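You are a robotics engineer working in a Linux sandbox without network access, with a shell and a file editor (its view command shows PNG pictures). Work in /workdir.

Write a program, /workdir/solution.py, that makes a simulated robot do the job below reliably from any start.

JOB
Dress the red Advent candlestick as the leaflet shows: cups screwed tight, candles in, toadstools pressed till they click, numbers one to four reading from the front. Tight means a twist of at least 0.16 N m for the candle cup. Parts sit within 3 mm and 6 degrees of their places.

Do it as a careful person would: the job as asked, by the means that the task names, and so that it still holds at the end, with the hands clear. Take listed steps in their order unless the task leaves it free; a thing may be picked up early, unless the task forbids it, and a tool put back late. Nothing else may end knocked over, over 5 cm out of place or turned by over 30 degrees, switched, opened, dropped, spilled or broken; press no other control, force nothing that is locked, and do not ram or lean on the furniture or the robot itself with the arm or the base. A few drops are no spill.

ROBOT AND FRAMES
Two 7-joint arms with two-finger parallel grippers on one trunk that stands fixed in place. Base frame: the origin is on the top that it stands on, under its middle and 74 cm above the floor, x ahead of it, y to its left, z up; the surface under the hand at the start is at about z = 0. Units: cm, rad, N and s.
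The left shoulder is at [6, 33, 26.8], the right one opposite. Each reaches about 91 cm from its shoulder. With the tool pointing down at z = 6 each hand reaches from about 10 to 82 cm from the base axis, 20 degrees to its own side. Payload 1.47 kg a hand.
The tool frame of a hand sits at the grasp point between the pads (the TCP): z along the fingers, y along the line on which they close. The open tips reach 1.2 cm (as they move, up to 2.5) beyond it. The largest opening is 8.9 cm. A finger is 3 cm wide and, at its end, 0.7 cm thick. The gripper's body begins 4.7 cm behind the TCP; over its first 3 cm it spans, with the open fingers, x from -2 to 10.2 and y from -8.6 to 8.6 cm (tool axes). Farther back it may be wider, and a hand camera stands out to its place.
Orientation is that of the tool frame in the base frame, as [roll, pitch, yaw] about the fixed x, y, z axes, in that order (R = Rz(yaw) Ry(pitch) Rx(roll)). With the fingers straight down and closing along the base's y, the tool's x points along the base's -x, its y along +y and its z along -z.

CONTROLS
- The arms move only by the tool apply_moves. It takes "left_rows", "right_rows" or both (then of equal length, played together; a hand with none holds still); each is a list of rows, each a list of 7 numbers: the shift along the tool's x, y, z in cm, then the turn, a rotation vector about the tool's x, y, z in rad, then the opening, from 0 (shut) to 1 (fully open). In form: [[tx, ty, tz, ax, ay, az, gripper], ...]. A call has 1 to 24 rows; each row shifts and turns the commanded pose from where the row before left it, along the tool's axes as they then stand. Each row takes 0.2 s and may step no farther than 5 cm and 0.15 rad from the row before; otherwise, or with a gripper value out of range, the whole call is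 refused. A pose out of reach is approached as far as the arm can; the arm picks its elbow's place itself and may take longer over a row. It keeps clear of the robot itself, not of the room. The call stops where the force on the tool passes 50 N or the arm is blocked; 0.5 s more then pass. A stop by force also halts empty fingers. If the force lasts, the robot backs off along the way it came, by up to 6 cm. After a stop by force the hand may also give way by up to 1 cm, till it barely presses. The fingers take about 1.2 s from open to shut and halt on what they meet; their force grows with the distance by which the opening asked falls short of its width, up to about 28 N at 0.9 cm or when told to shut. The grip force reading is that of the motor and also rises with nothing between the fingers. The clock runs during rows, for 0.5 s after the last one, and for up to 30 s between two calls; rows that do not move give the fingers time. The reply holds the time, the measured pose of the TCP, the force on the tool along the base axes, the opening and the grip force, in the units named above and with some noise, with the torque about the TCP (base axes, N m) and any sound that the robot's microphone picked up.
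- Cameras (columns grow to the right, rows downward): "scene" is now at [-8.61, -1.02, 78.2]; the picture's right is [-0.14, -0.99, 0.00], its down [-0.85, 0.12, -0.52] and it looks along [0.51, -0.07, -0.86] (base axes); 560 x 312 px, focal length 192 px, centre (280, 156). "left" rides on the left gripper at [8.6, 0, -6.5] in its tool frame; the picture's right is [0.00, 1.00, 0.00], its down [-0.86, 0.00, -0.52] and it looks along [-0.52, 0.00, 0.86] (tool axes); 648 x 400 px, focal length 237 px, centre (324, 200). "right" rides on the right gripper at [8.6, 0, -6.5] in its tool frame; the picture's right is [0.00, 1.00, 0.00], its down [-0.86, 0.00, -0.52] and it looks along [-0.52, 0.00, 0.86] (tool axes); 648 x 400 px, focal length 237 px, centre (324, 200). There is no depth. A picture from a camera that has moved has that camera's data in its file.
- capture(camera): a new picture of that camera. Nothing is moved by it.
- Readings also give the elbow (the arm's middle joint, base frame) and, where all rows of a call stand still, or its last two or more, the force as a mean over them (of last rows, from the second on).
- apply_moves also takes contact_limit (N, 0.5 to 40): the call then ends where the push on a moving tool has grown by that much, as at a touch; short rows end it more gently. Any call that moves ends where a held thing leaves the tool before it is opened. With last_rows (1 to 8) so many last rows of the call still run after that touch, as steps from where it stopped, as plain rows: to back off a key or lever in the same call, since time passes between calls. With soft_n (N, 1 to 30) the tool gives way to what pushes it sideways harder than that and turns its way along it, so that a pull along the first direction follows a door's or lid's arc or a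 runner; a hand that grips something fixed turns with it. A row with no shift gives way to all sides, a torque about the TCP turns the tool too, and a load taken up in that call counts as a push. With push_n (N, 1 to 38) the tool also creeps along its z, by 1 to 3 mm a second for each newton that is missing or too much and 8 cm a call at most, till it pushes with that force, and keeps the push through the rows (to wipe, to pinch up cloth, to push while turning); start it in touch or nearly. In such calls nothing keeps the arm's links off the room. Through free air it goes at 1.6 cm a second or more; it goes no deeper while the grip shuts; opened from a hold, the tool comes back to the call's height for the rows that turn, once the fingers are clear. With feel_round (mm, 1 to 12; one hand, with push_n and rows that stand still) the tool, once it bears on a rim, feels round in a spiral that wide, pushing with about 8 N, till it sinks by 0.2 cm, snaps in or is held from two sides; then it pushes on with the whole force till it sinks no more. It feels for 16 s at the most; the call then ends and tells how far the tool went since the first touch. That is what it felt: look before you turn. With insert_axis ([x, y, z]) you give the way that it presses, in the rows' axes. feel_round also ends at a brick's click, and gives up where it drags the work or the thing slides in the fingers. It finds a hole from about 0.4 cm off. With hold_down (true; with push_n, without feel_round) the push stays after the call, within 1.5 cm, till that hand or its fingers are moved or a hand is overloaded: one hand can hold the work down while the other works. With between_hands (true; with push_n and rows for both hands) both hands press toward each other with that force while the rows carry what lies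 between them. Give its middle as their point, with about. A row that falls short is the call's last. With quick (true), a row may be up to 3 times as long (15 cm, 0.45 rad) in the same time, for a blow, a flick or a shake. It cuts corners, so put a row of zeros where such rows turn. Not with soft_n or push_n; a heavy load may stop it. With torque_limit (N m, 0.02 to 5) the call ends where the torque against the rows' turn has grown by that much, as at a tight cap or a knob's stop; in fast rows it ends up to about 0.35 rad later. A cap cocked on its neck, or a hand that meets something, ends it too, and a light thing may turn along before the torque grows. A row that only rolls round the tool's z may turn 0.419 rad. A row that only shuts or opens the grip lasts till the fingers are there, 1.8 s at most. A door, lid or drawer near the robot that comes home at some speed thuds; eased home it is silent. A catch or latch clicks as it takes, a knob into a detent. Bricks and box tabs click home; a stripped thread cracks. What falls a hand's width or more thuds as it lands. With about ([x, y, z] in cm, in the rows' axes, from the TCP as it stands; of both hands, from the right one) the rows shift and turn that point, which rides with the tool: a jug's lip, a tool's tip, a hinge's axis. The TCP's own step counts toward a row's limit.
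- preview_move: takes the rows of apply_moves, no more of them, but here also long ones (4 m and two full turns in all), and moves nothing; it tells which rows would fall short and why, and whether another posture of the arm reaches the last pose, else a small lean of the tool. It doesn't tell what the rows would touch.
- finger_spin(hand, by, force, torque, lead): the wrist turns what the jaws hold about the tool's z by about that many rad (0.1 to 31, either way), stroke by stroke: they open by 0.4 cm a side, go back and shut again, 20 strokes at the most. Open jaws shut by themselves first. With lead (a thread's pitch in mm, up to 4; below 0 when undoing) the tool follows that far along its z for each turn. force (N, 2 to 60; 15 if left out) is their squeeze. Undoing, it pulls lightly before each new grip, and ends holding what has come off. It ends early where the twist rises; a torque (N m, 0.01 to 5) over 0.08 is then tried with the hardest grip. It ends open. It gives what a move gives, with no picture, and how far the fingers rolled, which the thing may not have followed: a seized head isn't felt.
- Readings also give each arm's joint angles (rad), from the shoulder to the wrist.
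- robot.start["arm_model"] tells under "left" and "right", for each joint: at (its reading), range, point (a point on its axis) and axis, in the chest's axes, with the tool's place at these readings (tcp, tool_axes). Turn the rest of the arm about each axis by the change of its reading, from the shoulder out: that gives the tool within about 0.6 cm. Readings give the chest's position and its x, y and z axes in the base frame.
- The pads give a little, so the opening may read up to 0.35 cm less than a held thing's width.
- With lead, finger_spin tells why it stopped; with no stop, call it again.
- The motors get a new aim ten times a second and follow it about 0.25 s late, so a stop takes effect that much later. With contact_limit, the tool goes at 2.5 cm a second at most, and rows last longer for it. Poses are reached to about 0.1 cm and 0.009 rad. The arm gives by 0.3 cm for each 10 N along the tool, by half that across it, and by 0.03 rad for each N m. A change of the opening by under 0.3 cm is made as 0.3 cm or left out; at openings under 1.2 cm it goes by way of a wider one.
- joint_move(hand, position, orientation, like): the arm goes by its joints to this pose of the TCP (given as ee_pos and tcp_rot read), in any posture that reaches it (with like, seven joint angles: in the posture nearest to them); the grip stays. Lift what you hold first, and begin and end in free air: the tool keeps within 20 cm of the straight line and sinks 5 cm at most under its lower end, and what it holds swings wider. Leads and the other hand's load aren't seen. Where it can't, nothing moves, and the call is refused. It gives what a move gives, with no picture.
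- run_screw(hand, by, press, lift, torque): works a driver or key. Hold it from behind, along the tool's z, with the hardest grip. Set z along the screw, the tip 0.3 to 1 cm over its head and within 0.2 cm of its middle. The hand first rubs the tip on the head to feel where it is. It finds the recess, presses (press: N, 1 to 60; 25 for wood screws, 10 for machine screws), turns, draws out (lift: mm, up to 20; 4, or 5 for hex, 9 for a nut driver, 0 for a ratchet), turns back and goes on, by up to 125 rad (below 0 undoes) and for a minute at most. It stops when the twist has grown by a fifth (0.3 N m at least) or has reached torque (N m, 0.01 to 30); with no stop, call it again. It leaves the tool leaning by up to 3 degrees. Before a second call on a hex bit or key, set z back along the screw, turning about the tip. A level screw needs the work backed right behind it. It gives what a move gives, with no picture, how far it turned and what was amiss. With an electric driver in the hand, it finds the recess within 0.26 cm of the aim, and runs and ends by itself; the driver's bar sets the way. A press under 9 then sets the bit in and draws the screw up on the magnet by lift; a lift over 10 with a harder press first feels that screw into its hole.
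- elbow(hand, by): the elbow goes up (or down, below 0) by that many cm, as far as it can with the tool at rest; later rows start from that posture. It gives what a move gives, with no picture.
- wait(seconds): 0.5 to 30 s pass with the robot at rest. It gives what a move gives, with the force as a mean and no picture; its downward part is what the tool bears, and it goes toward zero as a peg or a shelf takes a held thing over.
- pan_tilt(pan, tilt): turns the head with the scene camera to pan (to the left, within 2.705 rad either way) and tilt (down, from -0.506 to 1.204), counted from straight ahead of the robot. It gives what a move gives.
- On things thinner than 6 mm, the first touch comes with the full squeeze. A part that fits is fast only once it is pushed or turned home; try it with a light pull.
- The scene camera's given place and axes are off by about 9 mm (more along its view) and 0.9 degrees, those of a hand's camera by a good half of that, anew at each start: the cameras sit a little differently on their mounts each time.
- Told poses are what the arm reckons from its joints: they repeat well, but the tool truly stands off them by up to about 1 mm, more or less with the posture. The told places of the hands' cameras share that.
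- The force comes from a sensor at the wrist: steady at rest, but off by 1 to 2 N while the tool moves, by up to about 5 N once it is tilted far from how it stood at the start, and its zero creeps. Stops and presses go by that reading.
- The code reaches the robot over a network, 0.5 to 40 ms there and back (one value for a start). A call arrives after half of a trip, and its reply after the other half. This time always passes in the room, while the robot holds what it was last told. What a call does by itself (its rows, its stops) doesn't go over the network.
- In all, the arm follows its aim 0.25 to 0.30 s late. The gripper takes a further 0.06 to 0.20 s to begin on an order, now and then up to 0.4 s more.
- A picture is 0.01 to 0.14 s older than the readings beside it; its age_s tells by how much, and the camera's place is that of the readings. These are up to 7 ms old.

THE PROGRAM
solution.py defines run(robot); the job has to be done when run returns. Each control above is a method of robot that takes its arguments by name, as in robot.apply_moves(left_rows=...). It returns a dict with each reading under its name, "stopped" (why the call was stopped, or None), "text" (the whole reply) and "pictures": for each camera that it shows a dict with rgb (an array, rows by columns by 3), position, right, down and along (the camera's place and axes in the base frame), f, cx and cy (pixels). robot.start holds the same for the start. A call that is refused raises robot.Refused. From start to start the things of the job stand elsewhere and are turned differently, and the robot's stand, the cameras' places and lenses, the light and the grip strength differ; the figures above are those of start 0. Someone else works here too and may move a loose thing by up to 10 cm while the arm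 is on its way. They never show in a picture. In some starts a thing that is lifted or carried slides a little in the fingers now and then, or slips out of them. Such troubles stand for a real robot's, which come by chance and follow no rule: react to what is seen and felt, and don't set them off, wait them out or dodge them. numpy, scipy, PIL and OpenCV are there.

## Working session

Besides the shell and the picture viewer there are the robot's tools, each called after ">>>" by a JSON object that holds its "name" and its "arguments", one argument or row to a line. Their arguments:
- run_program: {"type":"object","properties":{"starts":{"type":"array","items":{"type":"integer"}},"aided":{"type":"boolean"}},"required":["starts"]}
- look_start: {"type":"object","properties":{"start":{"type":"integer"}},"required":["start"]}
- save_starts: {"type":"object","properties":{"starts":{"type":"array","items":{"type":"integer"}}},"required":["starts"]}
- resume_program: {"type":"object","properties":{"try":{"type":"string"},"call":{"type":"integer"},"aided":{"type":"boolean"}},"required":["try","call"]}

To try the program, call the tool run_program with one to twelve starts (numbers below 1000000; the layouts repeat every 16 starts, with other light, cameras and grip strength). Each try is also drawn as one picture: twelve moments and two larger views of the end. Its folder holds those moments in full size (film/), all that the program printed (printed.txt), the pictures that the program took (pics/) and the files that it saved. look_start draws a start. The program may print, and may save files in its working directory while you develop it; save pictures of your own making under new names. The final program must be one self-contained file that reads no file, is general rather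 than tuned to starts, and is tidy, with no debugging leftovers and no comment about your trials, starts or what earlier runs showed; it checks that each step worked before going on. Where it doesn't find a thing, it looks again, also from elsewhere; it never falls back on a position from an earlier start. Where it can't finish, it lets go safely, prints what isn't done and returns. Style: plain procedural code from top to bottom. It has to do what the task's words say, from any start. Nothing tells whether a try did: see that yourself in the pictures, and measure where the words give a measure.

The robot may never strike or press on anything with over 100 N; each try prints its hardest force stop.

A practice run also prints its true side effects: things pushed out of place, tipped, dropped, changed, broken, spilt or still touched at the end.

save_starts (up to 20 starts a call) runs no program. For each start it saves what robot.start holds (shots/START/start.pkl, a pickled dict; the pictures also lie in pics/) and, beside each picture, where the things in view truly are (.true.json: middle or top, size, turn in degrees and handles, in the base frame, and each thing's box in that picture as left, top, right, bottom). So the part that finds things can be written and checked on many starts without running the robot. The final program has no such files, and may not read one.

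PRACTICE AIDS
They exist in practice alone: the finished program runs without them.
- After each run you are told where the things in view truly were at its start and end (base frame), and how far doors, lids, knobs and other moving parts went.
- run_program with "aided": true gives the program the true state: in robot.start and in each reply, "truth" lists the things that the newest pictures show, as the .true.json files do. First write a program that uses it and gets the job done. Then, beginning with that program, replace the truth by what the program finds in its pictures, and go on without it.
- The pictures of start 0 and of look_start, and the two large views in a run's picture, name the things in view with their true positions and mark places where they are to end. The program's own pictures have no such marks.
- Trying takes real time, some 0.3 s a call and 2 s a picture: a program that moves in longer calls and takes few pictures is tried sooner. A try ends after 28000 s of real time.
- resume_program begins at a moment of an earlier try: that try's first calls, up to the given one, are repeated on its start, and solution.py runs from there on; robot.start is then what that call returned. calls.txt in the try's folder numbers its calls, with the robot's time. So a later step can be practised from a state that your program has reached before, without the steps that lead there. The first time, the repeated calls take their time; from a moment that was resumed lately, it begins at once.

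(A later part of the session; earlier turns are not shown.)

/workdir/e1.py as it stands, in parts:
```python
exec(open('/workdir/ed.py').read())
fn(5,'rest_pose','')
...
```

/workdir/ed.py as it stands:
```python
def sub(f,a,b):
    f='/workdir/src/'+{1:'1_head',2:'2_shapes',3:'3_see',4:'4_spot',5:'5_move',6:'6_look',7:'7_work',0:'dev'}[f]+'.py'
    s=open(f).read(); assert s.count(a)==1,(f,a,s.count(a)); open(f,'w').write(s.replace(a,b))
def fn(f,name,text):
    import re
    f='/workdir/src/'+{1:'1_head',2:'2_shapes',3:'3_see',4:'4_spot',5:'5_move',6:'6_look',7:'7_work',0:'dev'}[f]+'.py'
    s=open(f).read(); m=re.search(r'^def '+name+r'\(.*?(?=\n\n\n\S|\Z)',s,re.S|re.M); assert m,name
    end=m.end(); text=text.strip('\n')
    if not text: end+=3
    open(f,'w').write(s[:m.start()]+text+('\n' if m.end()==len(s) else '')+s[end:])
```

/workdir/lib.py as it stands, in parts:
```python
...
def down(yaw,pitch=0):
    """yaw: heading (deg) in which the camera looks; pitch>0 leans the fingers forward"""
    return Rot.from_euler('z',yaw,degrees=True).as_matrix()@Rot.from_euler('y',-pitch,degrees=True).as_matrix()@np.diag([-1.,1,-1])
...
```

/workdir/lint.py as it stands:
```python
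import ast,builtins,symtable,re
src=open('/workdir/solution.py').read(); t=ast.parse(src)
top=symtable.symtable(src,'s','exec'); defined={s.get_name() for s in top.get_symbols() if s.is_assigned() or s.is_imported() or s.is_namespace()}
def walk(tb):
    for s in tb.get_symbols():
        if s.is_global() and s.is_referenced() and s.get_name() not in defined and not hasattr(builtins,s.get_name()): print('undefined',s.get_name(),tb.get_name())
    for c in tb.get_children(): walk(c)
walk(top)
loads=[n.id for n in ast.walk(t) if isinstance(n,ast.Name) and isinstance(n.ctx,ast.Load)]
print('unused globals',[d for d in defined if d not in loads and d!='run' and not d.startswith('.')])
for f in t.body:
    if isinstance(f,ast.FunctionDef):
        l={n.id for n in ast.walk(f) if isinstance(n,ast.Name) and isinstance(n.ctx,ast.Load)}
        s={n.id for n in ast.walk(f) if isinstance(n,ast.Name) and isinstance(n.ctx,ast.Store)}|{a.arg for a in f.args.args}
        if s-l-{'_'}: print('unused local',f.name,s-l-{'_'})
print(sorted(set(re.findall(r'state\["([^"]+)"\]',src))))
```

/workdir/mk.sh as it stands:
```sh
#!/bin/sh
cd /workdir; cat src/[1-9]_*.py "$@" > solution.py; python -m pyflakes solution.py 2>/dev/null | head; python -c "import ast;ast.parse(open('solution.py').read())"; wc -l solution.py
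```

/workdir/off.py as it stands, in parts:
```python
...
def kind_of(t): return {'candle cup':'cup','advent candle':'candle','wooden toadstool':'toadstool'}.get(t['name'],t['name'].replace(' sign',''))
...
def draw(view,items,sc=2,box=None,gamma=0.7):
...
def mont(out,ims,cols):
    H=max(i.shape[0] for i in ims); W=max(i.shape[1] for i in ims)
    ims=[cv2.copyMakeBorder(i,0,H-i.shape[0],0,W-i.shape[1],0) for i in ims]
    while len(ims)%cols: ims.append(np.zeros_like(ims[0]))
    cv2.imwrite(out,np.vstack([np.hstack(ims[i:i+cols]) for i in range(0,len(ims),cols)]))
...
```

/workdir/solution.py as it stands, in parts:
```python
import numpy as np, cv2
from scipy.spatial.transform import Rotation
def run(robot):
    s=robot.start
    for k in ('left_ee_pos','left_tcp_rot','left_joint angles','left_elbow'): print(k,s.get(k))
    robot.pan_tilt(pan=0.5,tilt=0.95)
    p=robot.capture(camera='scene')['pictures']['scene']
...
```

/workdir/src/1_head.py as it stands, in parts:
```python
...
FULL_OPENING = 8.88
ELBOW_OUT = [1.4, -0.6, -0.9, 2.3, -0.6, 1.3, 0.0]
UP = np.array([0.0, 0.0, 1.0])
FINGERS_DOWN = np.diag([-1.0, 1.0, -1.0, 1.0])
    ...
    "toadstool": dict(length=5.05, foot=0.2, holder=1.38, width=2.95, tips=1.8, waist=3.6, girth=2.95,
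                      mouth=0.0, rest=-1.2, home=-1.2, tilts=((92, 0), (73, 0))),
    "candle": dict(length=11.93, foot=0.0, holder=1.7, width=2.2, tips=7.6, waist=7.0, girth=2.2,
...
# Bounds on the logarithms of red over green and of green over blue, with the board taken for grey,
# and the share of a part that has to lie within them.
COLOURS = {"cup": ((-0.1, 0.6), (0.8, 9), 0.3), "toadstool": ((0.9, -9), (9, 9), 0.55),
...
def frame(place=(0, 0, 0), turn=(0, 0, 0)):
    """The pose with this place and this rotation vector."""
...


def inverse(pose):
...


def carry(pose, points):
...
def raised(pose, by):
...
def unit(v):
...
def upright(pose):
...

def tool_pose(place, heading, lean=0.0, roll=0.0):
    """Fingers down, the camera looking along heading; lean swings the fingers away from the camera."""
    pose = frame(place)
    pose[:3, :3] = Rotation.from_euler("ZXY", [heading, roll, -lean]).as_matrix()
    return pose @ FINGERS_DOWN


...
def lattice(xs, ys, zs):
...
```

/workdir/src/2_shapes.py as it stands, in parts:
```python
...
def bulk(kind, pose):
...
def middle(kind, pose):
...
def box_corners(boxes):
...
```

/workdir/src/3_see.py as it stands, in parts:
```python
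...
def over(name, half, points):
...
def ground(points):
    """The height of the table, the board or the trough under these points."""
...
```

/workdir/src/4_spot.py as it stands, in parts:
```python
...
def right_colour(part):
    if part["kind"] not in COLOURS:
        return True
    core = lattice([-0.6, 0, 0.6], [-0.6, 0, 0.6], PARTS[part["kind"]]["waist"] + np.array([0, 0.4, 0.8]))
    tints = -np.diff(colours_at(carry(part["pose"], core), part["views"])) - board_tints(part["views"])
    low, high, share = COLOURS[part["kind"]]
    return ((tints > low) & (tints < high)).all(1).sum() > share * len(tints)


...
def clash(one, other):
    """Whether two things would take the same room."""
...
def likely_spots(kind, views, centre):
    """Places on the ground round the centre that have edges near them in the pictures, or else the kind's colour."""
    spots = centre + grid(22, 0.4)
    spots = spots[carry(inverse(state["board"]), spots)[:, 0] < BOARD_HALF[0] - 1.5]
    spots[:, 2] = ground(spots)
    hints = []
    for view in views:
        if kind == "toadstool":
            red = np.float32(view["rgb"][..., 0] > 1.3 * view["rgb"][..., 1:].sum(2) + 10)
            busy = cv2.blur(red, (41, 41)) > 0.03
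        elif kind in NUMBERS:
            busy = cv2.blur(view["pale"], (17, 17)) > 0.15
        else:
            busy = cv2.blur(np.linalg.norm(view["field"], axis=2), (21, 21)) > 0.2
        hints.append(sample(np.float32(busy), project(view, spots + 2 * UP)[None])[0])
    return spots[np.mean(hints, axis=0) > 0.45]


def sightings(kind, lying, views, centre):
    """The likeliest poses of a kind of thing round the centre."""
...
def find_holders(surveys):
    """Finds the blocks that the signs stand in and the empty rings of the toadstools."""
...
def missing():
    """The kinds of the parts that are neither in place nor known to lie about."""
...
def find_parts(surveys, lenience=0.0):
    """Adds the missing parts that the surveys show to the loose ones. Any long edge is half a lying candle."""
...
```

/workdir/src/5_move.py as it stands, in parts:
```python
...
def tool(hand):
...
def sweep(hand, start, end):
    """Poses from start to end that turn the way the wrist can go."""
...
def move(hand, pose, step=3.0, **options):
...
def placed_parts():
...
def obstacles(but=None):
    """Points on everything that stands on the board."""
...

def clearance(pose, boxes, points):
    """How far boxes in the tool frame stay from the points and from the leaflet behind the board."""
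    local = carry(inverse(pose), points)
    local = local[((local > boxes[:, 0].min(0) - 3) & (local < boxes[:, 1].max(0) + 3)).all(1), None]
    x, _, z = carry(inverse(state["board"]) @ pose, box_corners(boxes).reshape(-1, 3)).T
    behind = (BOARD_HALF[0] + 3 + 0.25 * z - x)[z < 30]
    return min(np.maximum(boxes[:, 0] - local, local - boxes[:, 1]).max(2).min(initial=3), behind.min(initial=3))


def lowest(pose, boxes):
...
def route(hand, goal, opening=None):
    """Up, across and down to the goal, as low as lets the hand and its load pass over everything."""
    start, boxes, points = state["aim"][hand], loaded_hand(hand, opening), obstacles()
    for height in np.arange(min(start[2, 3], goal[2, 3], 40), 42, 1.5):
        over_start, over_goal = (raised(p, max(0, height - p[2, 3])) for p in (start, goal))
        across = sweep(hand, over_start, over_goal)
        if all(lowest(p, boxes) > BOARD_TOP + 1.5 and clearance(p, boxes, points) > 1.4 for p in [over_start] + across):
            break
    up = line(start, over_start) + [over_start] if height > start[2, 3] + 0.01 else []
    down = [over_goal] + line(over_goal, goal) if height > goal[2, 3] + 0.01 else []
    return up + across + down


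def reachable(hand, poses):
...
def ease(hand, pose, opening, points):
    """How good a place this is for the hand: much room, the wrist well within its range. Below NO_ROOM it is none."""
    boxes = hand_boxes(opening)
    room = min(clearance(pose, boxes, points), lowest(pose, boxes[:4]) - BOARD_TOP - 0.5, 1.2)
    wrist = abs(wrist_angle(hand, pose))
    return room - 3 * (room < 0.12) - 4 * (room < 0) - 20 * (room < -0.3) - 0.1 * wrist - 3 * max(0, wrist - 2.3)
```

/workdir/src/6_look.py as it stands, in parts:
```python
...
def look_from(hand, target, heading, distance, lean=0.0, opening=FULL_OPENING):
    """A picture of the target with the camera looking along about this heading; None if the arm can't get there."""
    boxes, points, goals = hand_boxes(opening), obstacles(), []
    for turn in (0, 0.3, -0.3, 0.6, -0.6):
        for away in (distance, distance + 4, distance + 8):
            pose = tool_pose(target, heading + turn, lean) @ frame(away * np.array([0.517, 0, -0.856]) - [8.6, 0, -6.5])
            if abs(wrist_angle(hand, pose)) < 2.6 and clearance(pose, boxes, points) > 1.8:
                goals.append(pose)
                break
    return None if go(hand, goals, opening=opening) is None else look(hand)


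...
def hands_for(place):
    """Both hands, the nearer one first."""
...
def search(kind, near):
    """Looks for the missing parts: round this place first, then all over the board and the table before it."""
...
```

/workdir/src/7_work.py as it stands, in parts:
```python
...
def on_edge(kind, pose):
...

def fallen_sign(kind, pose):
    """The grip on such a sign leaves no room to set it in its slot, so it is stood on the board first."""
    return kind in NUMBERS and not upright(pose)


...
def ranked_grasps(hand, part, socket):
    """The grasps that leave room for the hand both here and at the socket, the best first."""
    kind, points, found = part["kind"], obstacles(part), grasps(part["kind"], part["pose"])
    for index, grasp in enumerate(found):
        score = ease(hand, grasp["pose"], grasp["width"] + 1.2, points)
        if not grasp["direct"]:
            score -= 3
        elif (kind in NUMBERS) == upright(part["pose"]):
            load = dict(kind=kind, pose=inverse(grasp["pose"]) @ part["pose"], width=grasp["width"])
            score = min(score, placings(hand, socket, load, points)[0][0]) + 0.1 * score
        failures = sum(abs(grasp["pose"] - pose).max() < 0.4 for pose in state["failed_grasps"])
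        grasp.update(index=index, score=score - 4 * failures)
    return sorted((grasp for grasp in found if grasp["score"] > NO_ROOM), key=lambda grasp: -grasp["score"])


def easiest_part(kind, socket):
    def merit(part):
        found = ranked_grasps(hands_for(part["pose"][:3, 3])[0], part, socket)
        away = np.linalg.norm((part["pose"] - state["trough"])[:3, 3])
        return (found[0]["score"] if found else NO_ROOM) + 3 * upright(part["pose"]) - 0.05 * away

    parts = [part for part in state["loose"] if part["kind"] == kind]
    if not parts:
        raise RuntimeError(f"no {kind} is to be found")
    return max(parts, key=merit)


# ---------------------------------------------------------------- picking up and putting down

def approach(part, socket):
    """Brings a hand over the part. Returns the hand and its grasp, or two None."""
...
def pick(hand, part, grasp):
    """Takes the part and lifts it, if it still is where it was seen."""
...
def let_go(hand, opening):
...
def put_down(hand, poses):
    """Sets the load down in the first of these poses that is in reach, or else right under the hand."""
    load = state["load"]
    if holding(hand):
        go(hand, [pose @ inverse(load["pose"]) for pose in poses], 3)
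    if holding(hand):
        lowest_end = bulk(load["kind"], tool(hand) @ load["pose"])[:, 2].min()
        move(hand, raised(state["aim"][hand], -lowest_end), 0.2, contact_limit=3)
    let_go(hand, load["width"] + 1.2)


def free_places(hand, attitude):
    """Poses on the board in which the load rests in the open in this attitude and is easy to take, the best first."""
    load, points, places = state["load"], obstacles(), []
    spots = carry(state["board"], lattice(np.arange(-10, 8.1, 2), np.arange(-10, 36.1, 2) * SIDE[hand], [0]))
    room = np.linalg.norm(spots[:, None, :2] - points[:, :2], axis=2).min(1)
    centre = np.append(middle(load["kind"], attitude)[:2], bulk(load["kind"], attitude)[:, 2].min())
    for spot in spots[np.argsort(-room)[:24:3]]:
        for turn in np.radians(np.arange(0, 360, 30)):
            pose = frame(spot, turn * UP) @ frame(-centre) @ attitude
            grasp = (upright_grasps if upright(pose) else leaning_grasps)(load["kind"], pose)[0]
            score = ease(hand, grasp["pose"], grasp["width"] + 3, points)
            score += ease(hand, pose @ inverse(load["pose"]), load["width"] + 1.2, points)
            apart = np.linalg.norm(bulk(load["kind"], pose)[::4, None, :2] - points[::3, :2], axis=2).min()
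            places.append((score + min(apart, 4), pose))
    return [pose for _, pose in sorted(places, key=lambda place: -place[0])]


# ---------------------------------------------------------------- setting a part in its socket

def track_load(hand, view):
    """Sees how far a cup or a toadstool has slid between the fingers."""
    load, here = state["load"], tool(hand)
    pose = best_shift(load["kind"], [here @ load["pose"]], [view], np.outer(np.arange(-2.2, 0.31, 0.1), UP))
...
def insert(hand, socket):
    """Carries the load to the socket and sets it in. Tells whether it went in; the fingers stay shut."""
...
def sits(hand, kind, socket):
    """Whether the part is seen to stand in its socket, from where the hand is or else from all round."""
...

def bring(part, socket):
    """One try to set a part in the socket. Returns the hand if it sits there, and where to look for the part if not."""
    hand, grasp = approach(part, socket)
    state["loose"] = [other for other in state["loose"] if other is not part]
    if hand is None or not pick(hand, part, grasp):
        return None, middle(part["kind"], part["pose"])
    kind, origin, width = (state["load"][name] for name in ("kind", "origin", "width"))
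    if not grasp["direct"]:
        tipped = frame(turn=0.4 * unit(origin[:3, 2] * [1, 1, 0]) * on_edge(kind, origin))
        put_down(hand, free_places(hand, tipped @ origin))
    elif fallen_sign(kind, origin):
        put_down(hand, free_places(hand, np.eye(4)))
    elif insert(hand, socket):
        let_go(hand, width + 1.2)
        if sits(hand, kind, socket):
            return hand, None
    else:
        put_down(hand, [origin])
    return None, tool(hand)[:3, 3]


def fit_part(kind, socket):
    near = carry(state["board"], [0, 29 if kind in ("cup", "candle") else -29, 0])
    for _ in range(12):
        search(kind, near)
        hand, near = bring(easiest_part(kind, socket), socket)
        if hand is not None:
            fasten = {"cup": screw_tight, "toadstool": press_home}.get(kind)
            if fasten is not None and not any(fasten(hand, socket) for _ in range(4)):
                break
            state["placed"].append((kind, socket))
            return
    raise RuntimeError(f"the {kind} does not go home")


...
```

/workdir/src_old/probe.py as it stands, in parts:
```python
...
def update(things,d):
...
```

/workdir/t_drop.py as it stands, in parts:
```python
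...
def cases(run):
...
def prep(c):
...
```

View /workdir/v/a.png

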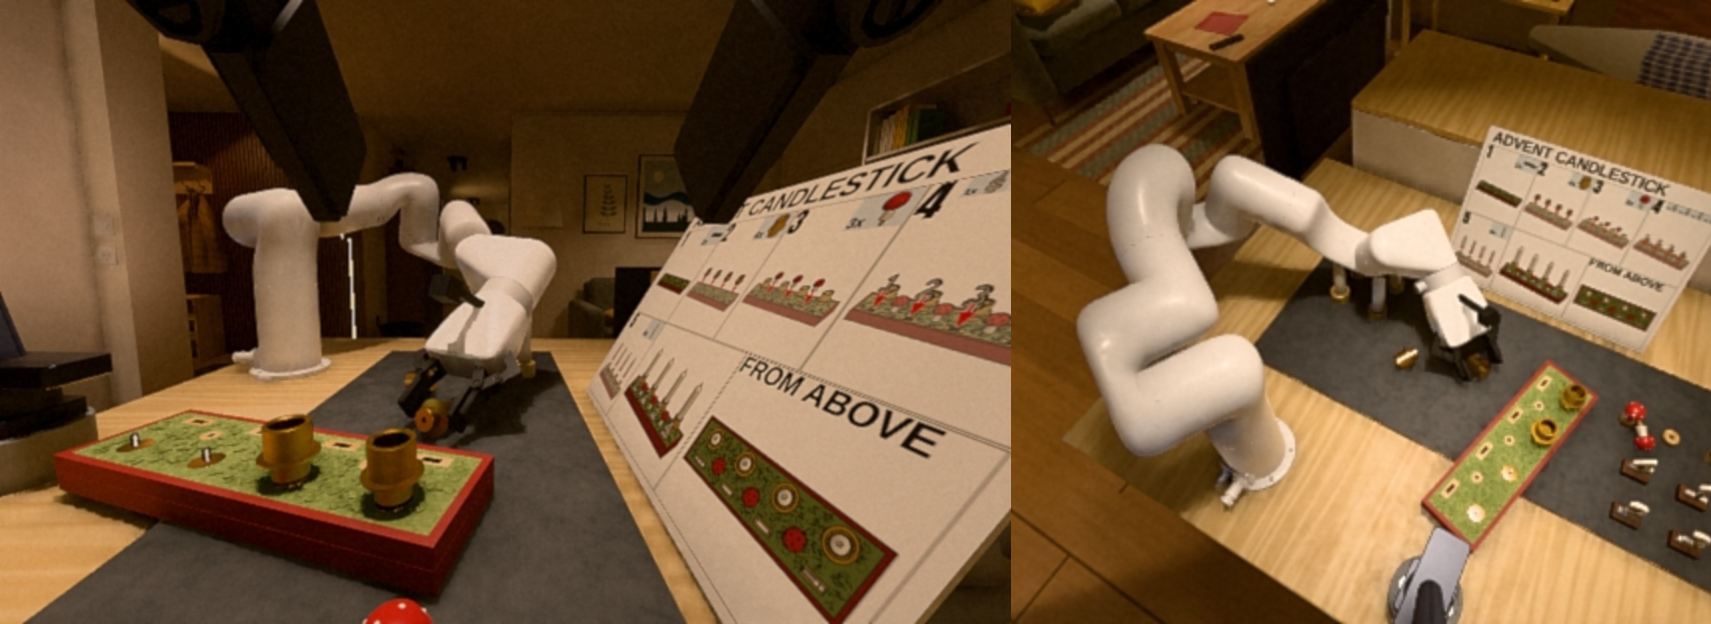

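```bash
cd /workdir && python - <<'E'
exec(open('/workdir/ed.py').read())
sub(1,"tilts=((92, 0), (73, 0))),","tilts=((92, 0), (73, 0), (157, 0))),")
sub(1,"ELBOW_OUT = [1.4, -0.6, -0.9, 2.3, -0.6, 1.3, 0.0]\n","ELBOW_OUT = [1.4, -0.6, -0.9, 2.3, -0.6, 1.3, 0.0]\n")
fn(5,'clearance','''
def clearance(hand, pose, boxes, points):
    """How far boxes in the tool frame stay from the points and from the leaflet behind the board,
    and how far the forearm, as a ball on the way from the wrist to the elbow, stays from the points."""
    local = carry(inverse(pose), points)
    local = local[((local > boxes[:, 0].min(0) - 3) & (local < boxes[:, 1].max(0) + 3)).all(1), None]
    beside = np.maximum(boxes[:, 0] - local, local - boxes[:, 1]).max(2)
    x, _, z = carry(inverse(state["board"]) @ pose, box_corners(boxes).reshape(-1, 3)).T
    behind = (BOARD_HALF[0] + 3 + 0.25 * z - x)[z < 30]
    wrist = carry(pose, -24.7 * UP)
    under = np.linalg.norm(points - wrist - 10 * unit([20, 55 * SIDE[hand], 33] - wrist), axis=1) - 12.3
    return min(room.min(initial=3) for room in (beside, behind, under))
''')
sub(5,'''        across = sweep(hand, over_start, over_goal)
        if all(lowest(p, boxes) > BOARD_TOP + 1.5 and clearance(p, boxes, points) > 1.4 for p in [over_start] + across):
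''','''        across = sweep(hand, over_start, over_goal)
        if all(min(lowest(p, boxes) - BOARD_TOP, clearance(hand, p, boxes, points)) > 1.4
               for p in [over_start] + across):
''')
sub(5,"room = min(clearance(pose, boxes, points),","room = min(clearance(hand, pose, boxes, points),")
sub(6,"and clearance(pose, boxes, points) > 1.8","and clearance(hand, pose, boxes, points) > 1.8")
sub(4,'''    spots[:, 2] = ground(spots)
    hints''','''    for part in state["loose"] + placed_parts():
        spots = spots[np.linalg.norm((spots - middle(part["kind"], part["pose"]))[:, :2], axis=1) > 1.5]
    spots[:, 2] = ground(spots)
    hints''')
E
cat > t_d9.py <<'E'
exec(open('/workdir/t_drop.py').read().split("def one(c)")[0])
def one(c):
    run,k,vs,T,centre=prep(c)
    T=[t for t in T if t['tilt']>140]
    if not T: return '',[]
    T=min(T,key=lambda t:np.linalg.norm(t['centre']-centre))
    o=f"{run} {T['centre']} {T['tilt']}:"
    for lying in (False,True):
      found=[p for p in sorted(sightings(k,lying,vs,centre),key=lambda p:-p['match']) if not any(clash(p,q) for q in state['loose']+placed_parts())]
      for p in found[:3]: o+=f"  [{np.linalg.norm(carry(p['pose'],2.52*UP)-T['centre']):.1f} t{np.degrees(np.arccos(min(1,p['pose'][2,2]))):.0f} {p['match']:.2f} {right_colour(p)}]"
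    return o,[draw(v,[(k,p['pose']) for p in found[:1]],3,(np.array(T['centre']),66)) for v in (vs*2)[:4]]
C=[c for r in sys.argv[1:] for c in cases(r) if c[1]=='toadstool']
with Pool(2) as P: R=P.map(one,C)
print('\n'.join(r[0] for r in R if r[0]))
mont('/workdir/v/a.png',[i for r in R for i in r[1]],8)
E
python t_d9.py 031_start2 031_start4 031_start11
```

```text
031_start2 [27.1, -3.6, 3.4] 157:  [0.9 t0 0.33 False]  [16.8 t0 0.23 False]  [4.5 t0 0.19 False]  [0.2 t157 0.69 False]  [0.6 t159 0.34 False]  [0.4 t158 0.31 True]
031_start2 [25.6, -5.1, 3.4] 157:  [2.9 t0 0.23 False]  [16.5 t0 0.22 False]  [25.8 t0 0.21 False]  [3.2 t157 0.68 True]  [22.8 t154 0.36 False]  [3.3 t155 0.34 True]
031_start4 [35.1, 3.5, 6.5] 156:  [22.0 t0 0.31 False]  [18.8 t0 0.25 False]  [0.3 t0 0.25 False]  [0.2 t156 0.66 True]  [23.9 t90 0.62 True]  [1.5 t76 0.32 True]
031_start4 [25.7, 6.8, 3.4] 157:  [1.0 t0 0.36 False]  [0.5 t0 0.28 False]  [8.6 t0 0.22 False]  [0.3 t155 0.75 False]  [0.5 t155 0.35 False]  [20.7 t73 0.33 False]
031_start11 [38.0, -17.6, 3.3] 156:  [0.4 t0 0.35 False]  [18.4 t0 0.27 False]  [3.1 t0 0.21 False]  [0.1 t156 0.70 True]  [0.4 t155 0.47 False]  [9.2 t160 0.33 False]
031_start11 [38.0, -17.5, 3.3] 156:  [28.5 t0 0.21 False]  [28.7 t0 0.20 False]  [5.4 t0 0.19 False]  [11.9 t73 0.68 True]  [0.3 t161 0.45 True]  [10.3 t78 0.40 False]
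```

View /workdir/v/a.png

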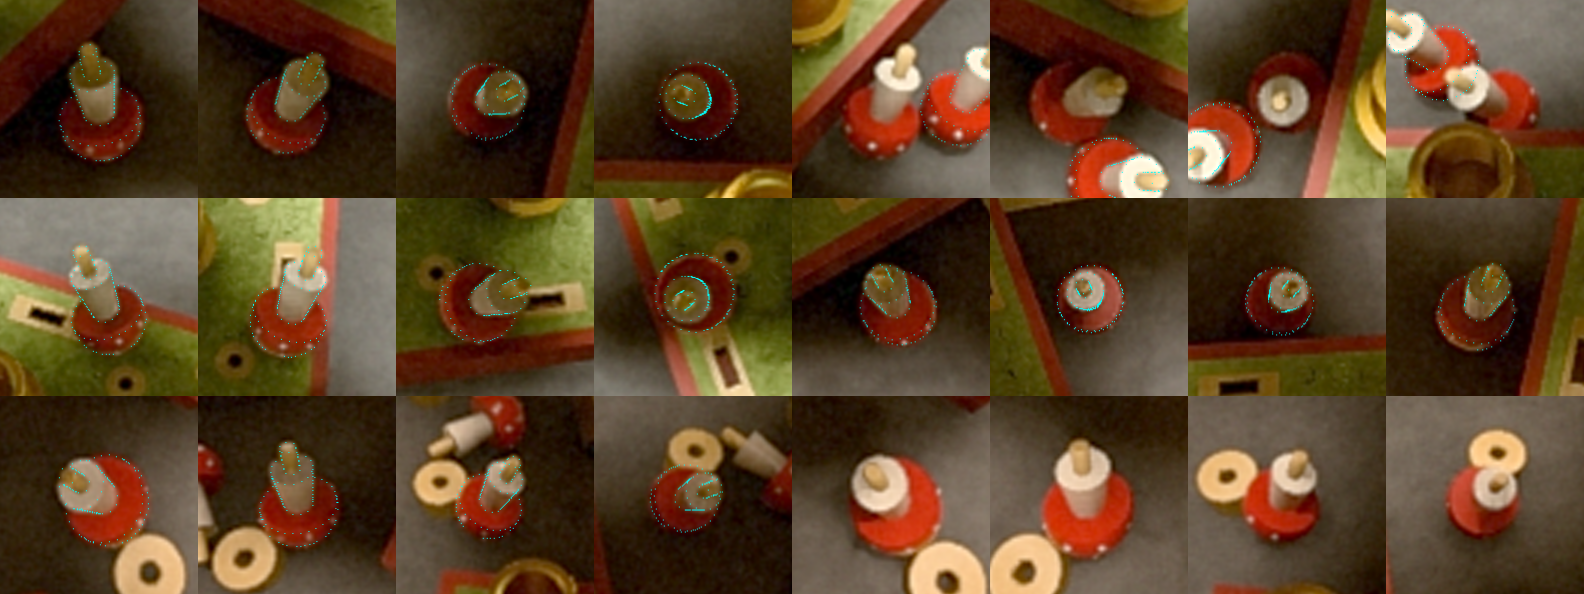

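```bash
cd /workdir && python - <<'E'
exec(open('/workdir/ed.py').read())
sub(1,'''def tool_pose(''','''def upside_down(pose):
    return pose[2, 2] < -0.7


def tool_pose(''')
sub(1,'''# and the share of a part that has to lie within them.''','''# and the share of a part that has to lie within them; half of that will do if it is upside down.''')
sub(4,"    return ((tints > low) & (tints < high)).all(1).sum() > share * len(tints)\n","    return ((tints > low) & (tints < high)).all(1).sum() > share * len(tints) / (1 + upside_down(part[\"pose\"]))\n")
fn(7,'fallen_sign','''
def halfway(kind, pose, grasp):
    """The attitude in which this grasp leaves the part on the board, or None if it goes straight to its socket.
    A sign on its edge is tipped to fall flat, and a fallen one is stood up; what is upside down is laid on its side."""
    level = unit(pose[:3, 2] * [1, 1, 0])
    if not grasp["direct"]:
        return frame(turn=0.4 * on_edge(kind, pose) * level) @ pose
    if kind in NUMBERS and not upright(pose):
        return np.eye(4)
    return frame(turn=1.15 * np.cross(level, UP)) @ pose if upside_down(pose) else None
''')
sub(7,'''        elif (kind in NUMBERS) == upright(part["pose"]):
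''','''        elif (kind in NUMBERS or not upright(part["pose"])) and halfway(kind, part["pose"], grasp) is None:
''')
fn(7,'easiest_part','''
def easiest_part(kind, socket):
    """The part of this kind to take next. One that lies on the trough goes first, as it may be in the way."""
    def merit(part):
        place = middle(kind, part["pose"])
        found = ranked_grasps(hands_for(place)[0], part, socket)
        bonus = 3 * upright(part["pose"]) + 12 * over("trough", TROUGH_HALF, place)
        return (found[0]["score"] if found else NO_ROOM) + bonus - 0.05 * np.linalg.norm(place - state["trough"][:3, 3])

    parts = [part for part in state["loose"] if part["kind"] == kind]
    if not parts:
        raise RuntimeError(f"no {kind} is to be found")
    return max(parts, key=merit)
''')
fn(7,'free_places','''
def free_places(hand, attitude):
    """Poses on the board in which the load rests in the open in this attitude and is easy to take, the best first."""
    load, points, places = state["load"], obstacles(), []
    spots = carry(state["board"], lattice(np.arange(-10, 8.1, 2), np.arange(-10, 36.1, 2) * SIDE[hand], [0]))
    room = np.linalg.norm(spots[:, None, :2] - points[:, :2], axis=2).min(1)
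    centre = np.append(middle(load["kind"], attitude)[:2], bulk(load["kind"], attitude)[:, 2].min())
    for _ in range(10):
        spot = spots[room.argmax()]
        room[np.linalg.norm(spots - spot, axis=1) < 5] = 0
        for turn in np.radians(np.arange(0, 360, 30)):
            pose = frame(spot, turn * UP) @ frame(-centre) @ attitude
            grasp = (upright_grasps if upright(pose) else leaning_grasps)(load["kind"], pose)[1]
            score = ease(hand, grasp["pose"], grasp["width"] + 3, points)
            score += ease(hand, pose @ inverse(load["pose"]), load["width"] + 1.2, points)
            apart = np.linalg.norm(bulk(load["kind"], pose)[::4, None, :2] - points[::3, :2], axis=2).min()
            as_before = sum(abs(pose - other).max() < 0.5 for other in state["laid_down"])
            places.append((score + min(apart, 4) - as_before, pose, grasp["pose"]))
    places = sorted(places, key=lambda place: -place[0])[:30]
    places.sort(key=lambda place: -place[0] - 3 * reachable(hand, route(hand, raised(place[2], 5)) + [place[2]]))
    return [pose for _, pose, _ in places]
''')
fn(7,'bring','''
def bring(part, socket):
    """One try to set a part in the socket. Returns the hand if it sits there, and where to look for the part if not."""
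    hand, grasp = approach(part, socket)
    state["loose"] = [other for other in state["loose"] if other is not part]
    if hand is None or not pick(hand, part, grasp):
        return None, middle(part["kind"], part["pose"])
    kind, origin, width = (state["load"][name] for name in ("kind", "origin", "width"))
    attitude = halfway(kind, origin, grasp)
    if attitude is not None:
        put_down(hand, free_places(hand, attitude))
    elif insert(hand, socket):
        let_go(hand, width + 1.2)
        if sits(hand, kind, socket):
            return hand, None
    else:
        put_down(hand, [origin])
    return None, tool(hand)[:3, 3]
''')
sub(7,'''        lowest_end = bulk(load["kind"], tool(hand) @ load["pose"])[:, 2].min()
        move(hand, raised(state["aim"][hand], -lowest_end), 0.2, contact_limit=3)
''','''        lowest_end = bulk(load["kind"], tool(hand) @ load["pose"])[:, 2].min()
        move(hand, raised(state["aim"][hand], -lowest_end), 0.2, contact_limit=3)
        state["laid_down"].append(tool(hand) @ load["pose"])
''')
sub(7,'''    for _ in range(12):
        search(kind, near)''','''    state["laid_down"] = []
    for _ in range(12):
        search(kind, near)''')
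E
./mk.sh; python lint.py; awk 'length>120' src/[1-7]_*.py
cat > t_stock.py <<'E'
exec(open('/workdir/off.py').read())
from multiprocessing import Pool
def one(run):
    fs=sorted(glob.glob(f'/workdir/runs/{run}/*survey*.pkl')); first=int(sorted(glob.glob(f'/workdir/runs/{run}/*pick*.pkl'))[0].split('/')[-1][:3])
    fs=[f for f in fs if int(f.split('/')[-1][:3])<first][:8]
    vs=[load(f,True) for f in fs]; state.update(loose=[],holders=[],placed=[],refuted=[],failed_grasps=[])
    sv=[{'views':[v for v in vs if v['camera']==h],'centre':carry(state['board'],[-1,29*SIDE[h],0])} for h in SIDE]
    t0=time.time(); find_holders(sv); find_parts(sv)
    T=[t for v in vs for t in v['truth'] or []]; o=''
    for p in state['loose']:
        c=carry(p['pose'],UP*PARTS[p['kind']]['length']/2); ts=[t for t in T if kind_of(t)==p['kind']]
        e=min([np.linalg.norm(c-t['centre']) for t in ts] or [0])
        if e>0.5 or not upright(p['pose']):
            g=ranked_grasps(hands_for(c)[0],p,STUDS[1] if p['kind']=='cup' else HOLES[1])
            o+=f" {p['kind'][:4]} t{np.degrees(np.arccos(min(1,p['pose'][2,2]))):.0f} m{p['match']:.2f} e{e:.1f} g{g[0]['index'] if g else None}({g[0]['score'] if g else 0:.1f})"
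    return f"{run} {time.time()-t0:.0f}s missing={missing()} holders={len(state['holders'])}"+o
with Pool(2) as P: print('\n'.join(P.map(one,sys.argv[1:])))
E
for d in runs/0[23]*; do [ -f $d/log.txt ] && ls $d/*pick*.pkl >/dev/null 2>&1 && echo -n "${d#runs/} "; done
```

```text
1440 solution.py
unused globals []
['aim', 'board', 'clicked', 'failed_grasps', 'holders', 'laid_down', 'load', 'loose', 'mount', 'opening', 'out_of_reach', 'parked', 'placed', 'reading', 'refuted', 'robot', 'trough']
020_start34 020_start35 020_start37 020_start41 020_start43 020_start44 020_start45 020_start47 021_start34 021_start45 021_start48 021_start49 021_start52 021_start54 021_start55 021_start56 021_start58 021_start62 027_start101 027_start104 027_start21 027_start37 027_start53 027_start97 028_start0 028_start10 028_start6 028_start7 029_start0 029_start10 029_start13 029_start3 029_start6 029_start7 030_start1 030_start10 030_start13 030_start3 030_start6 030_start7 031_start11 031_start12 031_start2 031_start4 031_start8 031_start9 
```

```bash
cd /workdir && ls && wc -l src/*.py solution.py && cat t_stock.py
```

```text
cal0.pkl
cals.pkl
crop.py
dl.sh
e1.py
e2.py
e3.py
ed.py
fin.py
fin2.py
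fitp.txt
lib.py
lint.py
main.py
mk.sh
mont.py
off.py
pics
pv.py
runs
shots
solution.py
solution_024.py
src
src_016
src_023
src_024
src_027
src_031
src_old
start0
t1.py
t10.py
t11.py
t12.py
t13.py
t14.py
t15.py
t16.py
t17.py
t18.py
t19.py
t2.py
t20.py
t21.py
t22.py
t3.py
t4.py
t5.py
t6.py
t7.py
t8.py
t9.py
t_ba.py
t_cal.py
t_cal2.py
t_d2.py
t_d3.py
t_d4.py
t_d5.py
t_d6.py
t_d7.py
t_d8.py
t_d9.py
t_drop.py
t_fit.py
t_hov.py
t_lay.py
t_num.py
t_ov.py
t_prof.py
t_rect.py
t_stock.py
v
   123 src/1_head.py
   142 src/2_shapes.py
   204 src/3_see.py
   162 src/4_spot.py
   234 src/5_move.py
   128 src/6_look.py
   447 src/7_work.py
    65 src/dev.py
     2 src/x_a.py
     2 src/x_b.py
    37 src/x_drop.py
     3 src/x_only.py
     2 src/x_probe.py
    11 src/x_survey.py
  1440 solution.py
  3002 total
exec(open('/workdir/off.py').read())
from multiprocessing import Pool
def one(run):
    fs=sorted(glob.glob(f'/workdir/runs/{run}/*survey*.pkl')); first=int(sorted(glob.glob(f'/workdir/runs/{run}/*pick*.pkl'))[0].split('/')[-1][:3])
    fs=[f for f in fs if int(f.split('/')[-1][:3])<first][:8]
    vs=[load(f,True) for f in fs]; state.update(loose=[],holders=[],placed=[],refuted=[],failed_grasps=[])
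    sv=[{'views':[v for v in vs if v['camera']==h],'centre':carry(state['board'],[-1,29*SIDE[h],0])} for h in SIDE]
    t0=time.time(); find_holders(sv); find_parts(sv)
    T=[t for v in vs for t in v['truth'] or []]; o=''
    for p in state['loose']:
        c=carry(p['pose'],UP*PARTS[p['kind']]['length']/2); ts=[t for t in T if kind_of(t)==p['kind']]
        e=min([np.linalg.norm(c-t['centre']) for t in ts] or [0])
        if e>0.5 or not upright(p['pose']):
            g=ranked_grasps(hands_for(c)[0],p,STUDS[1] if p['kind']=='cup' else HOLES[1])
            o+=f" {p['kind'][:4]} t{np.degrees(np.arccos(min(1,p['pose'][2,2]))):.0f} m{p['match']:.2f} e{e:.1f} g{g[0]['index'] if g else None}({g[0]['score'] if g else 0:.1f})"
    return f"{run} {time.time()-t0:.0f}s missing={missing()} holders={len(state['holders'])}"+o
with Pool(2) as P: print('\n'.join(P.map(one,sys.argv[1:])))
```

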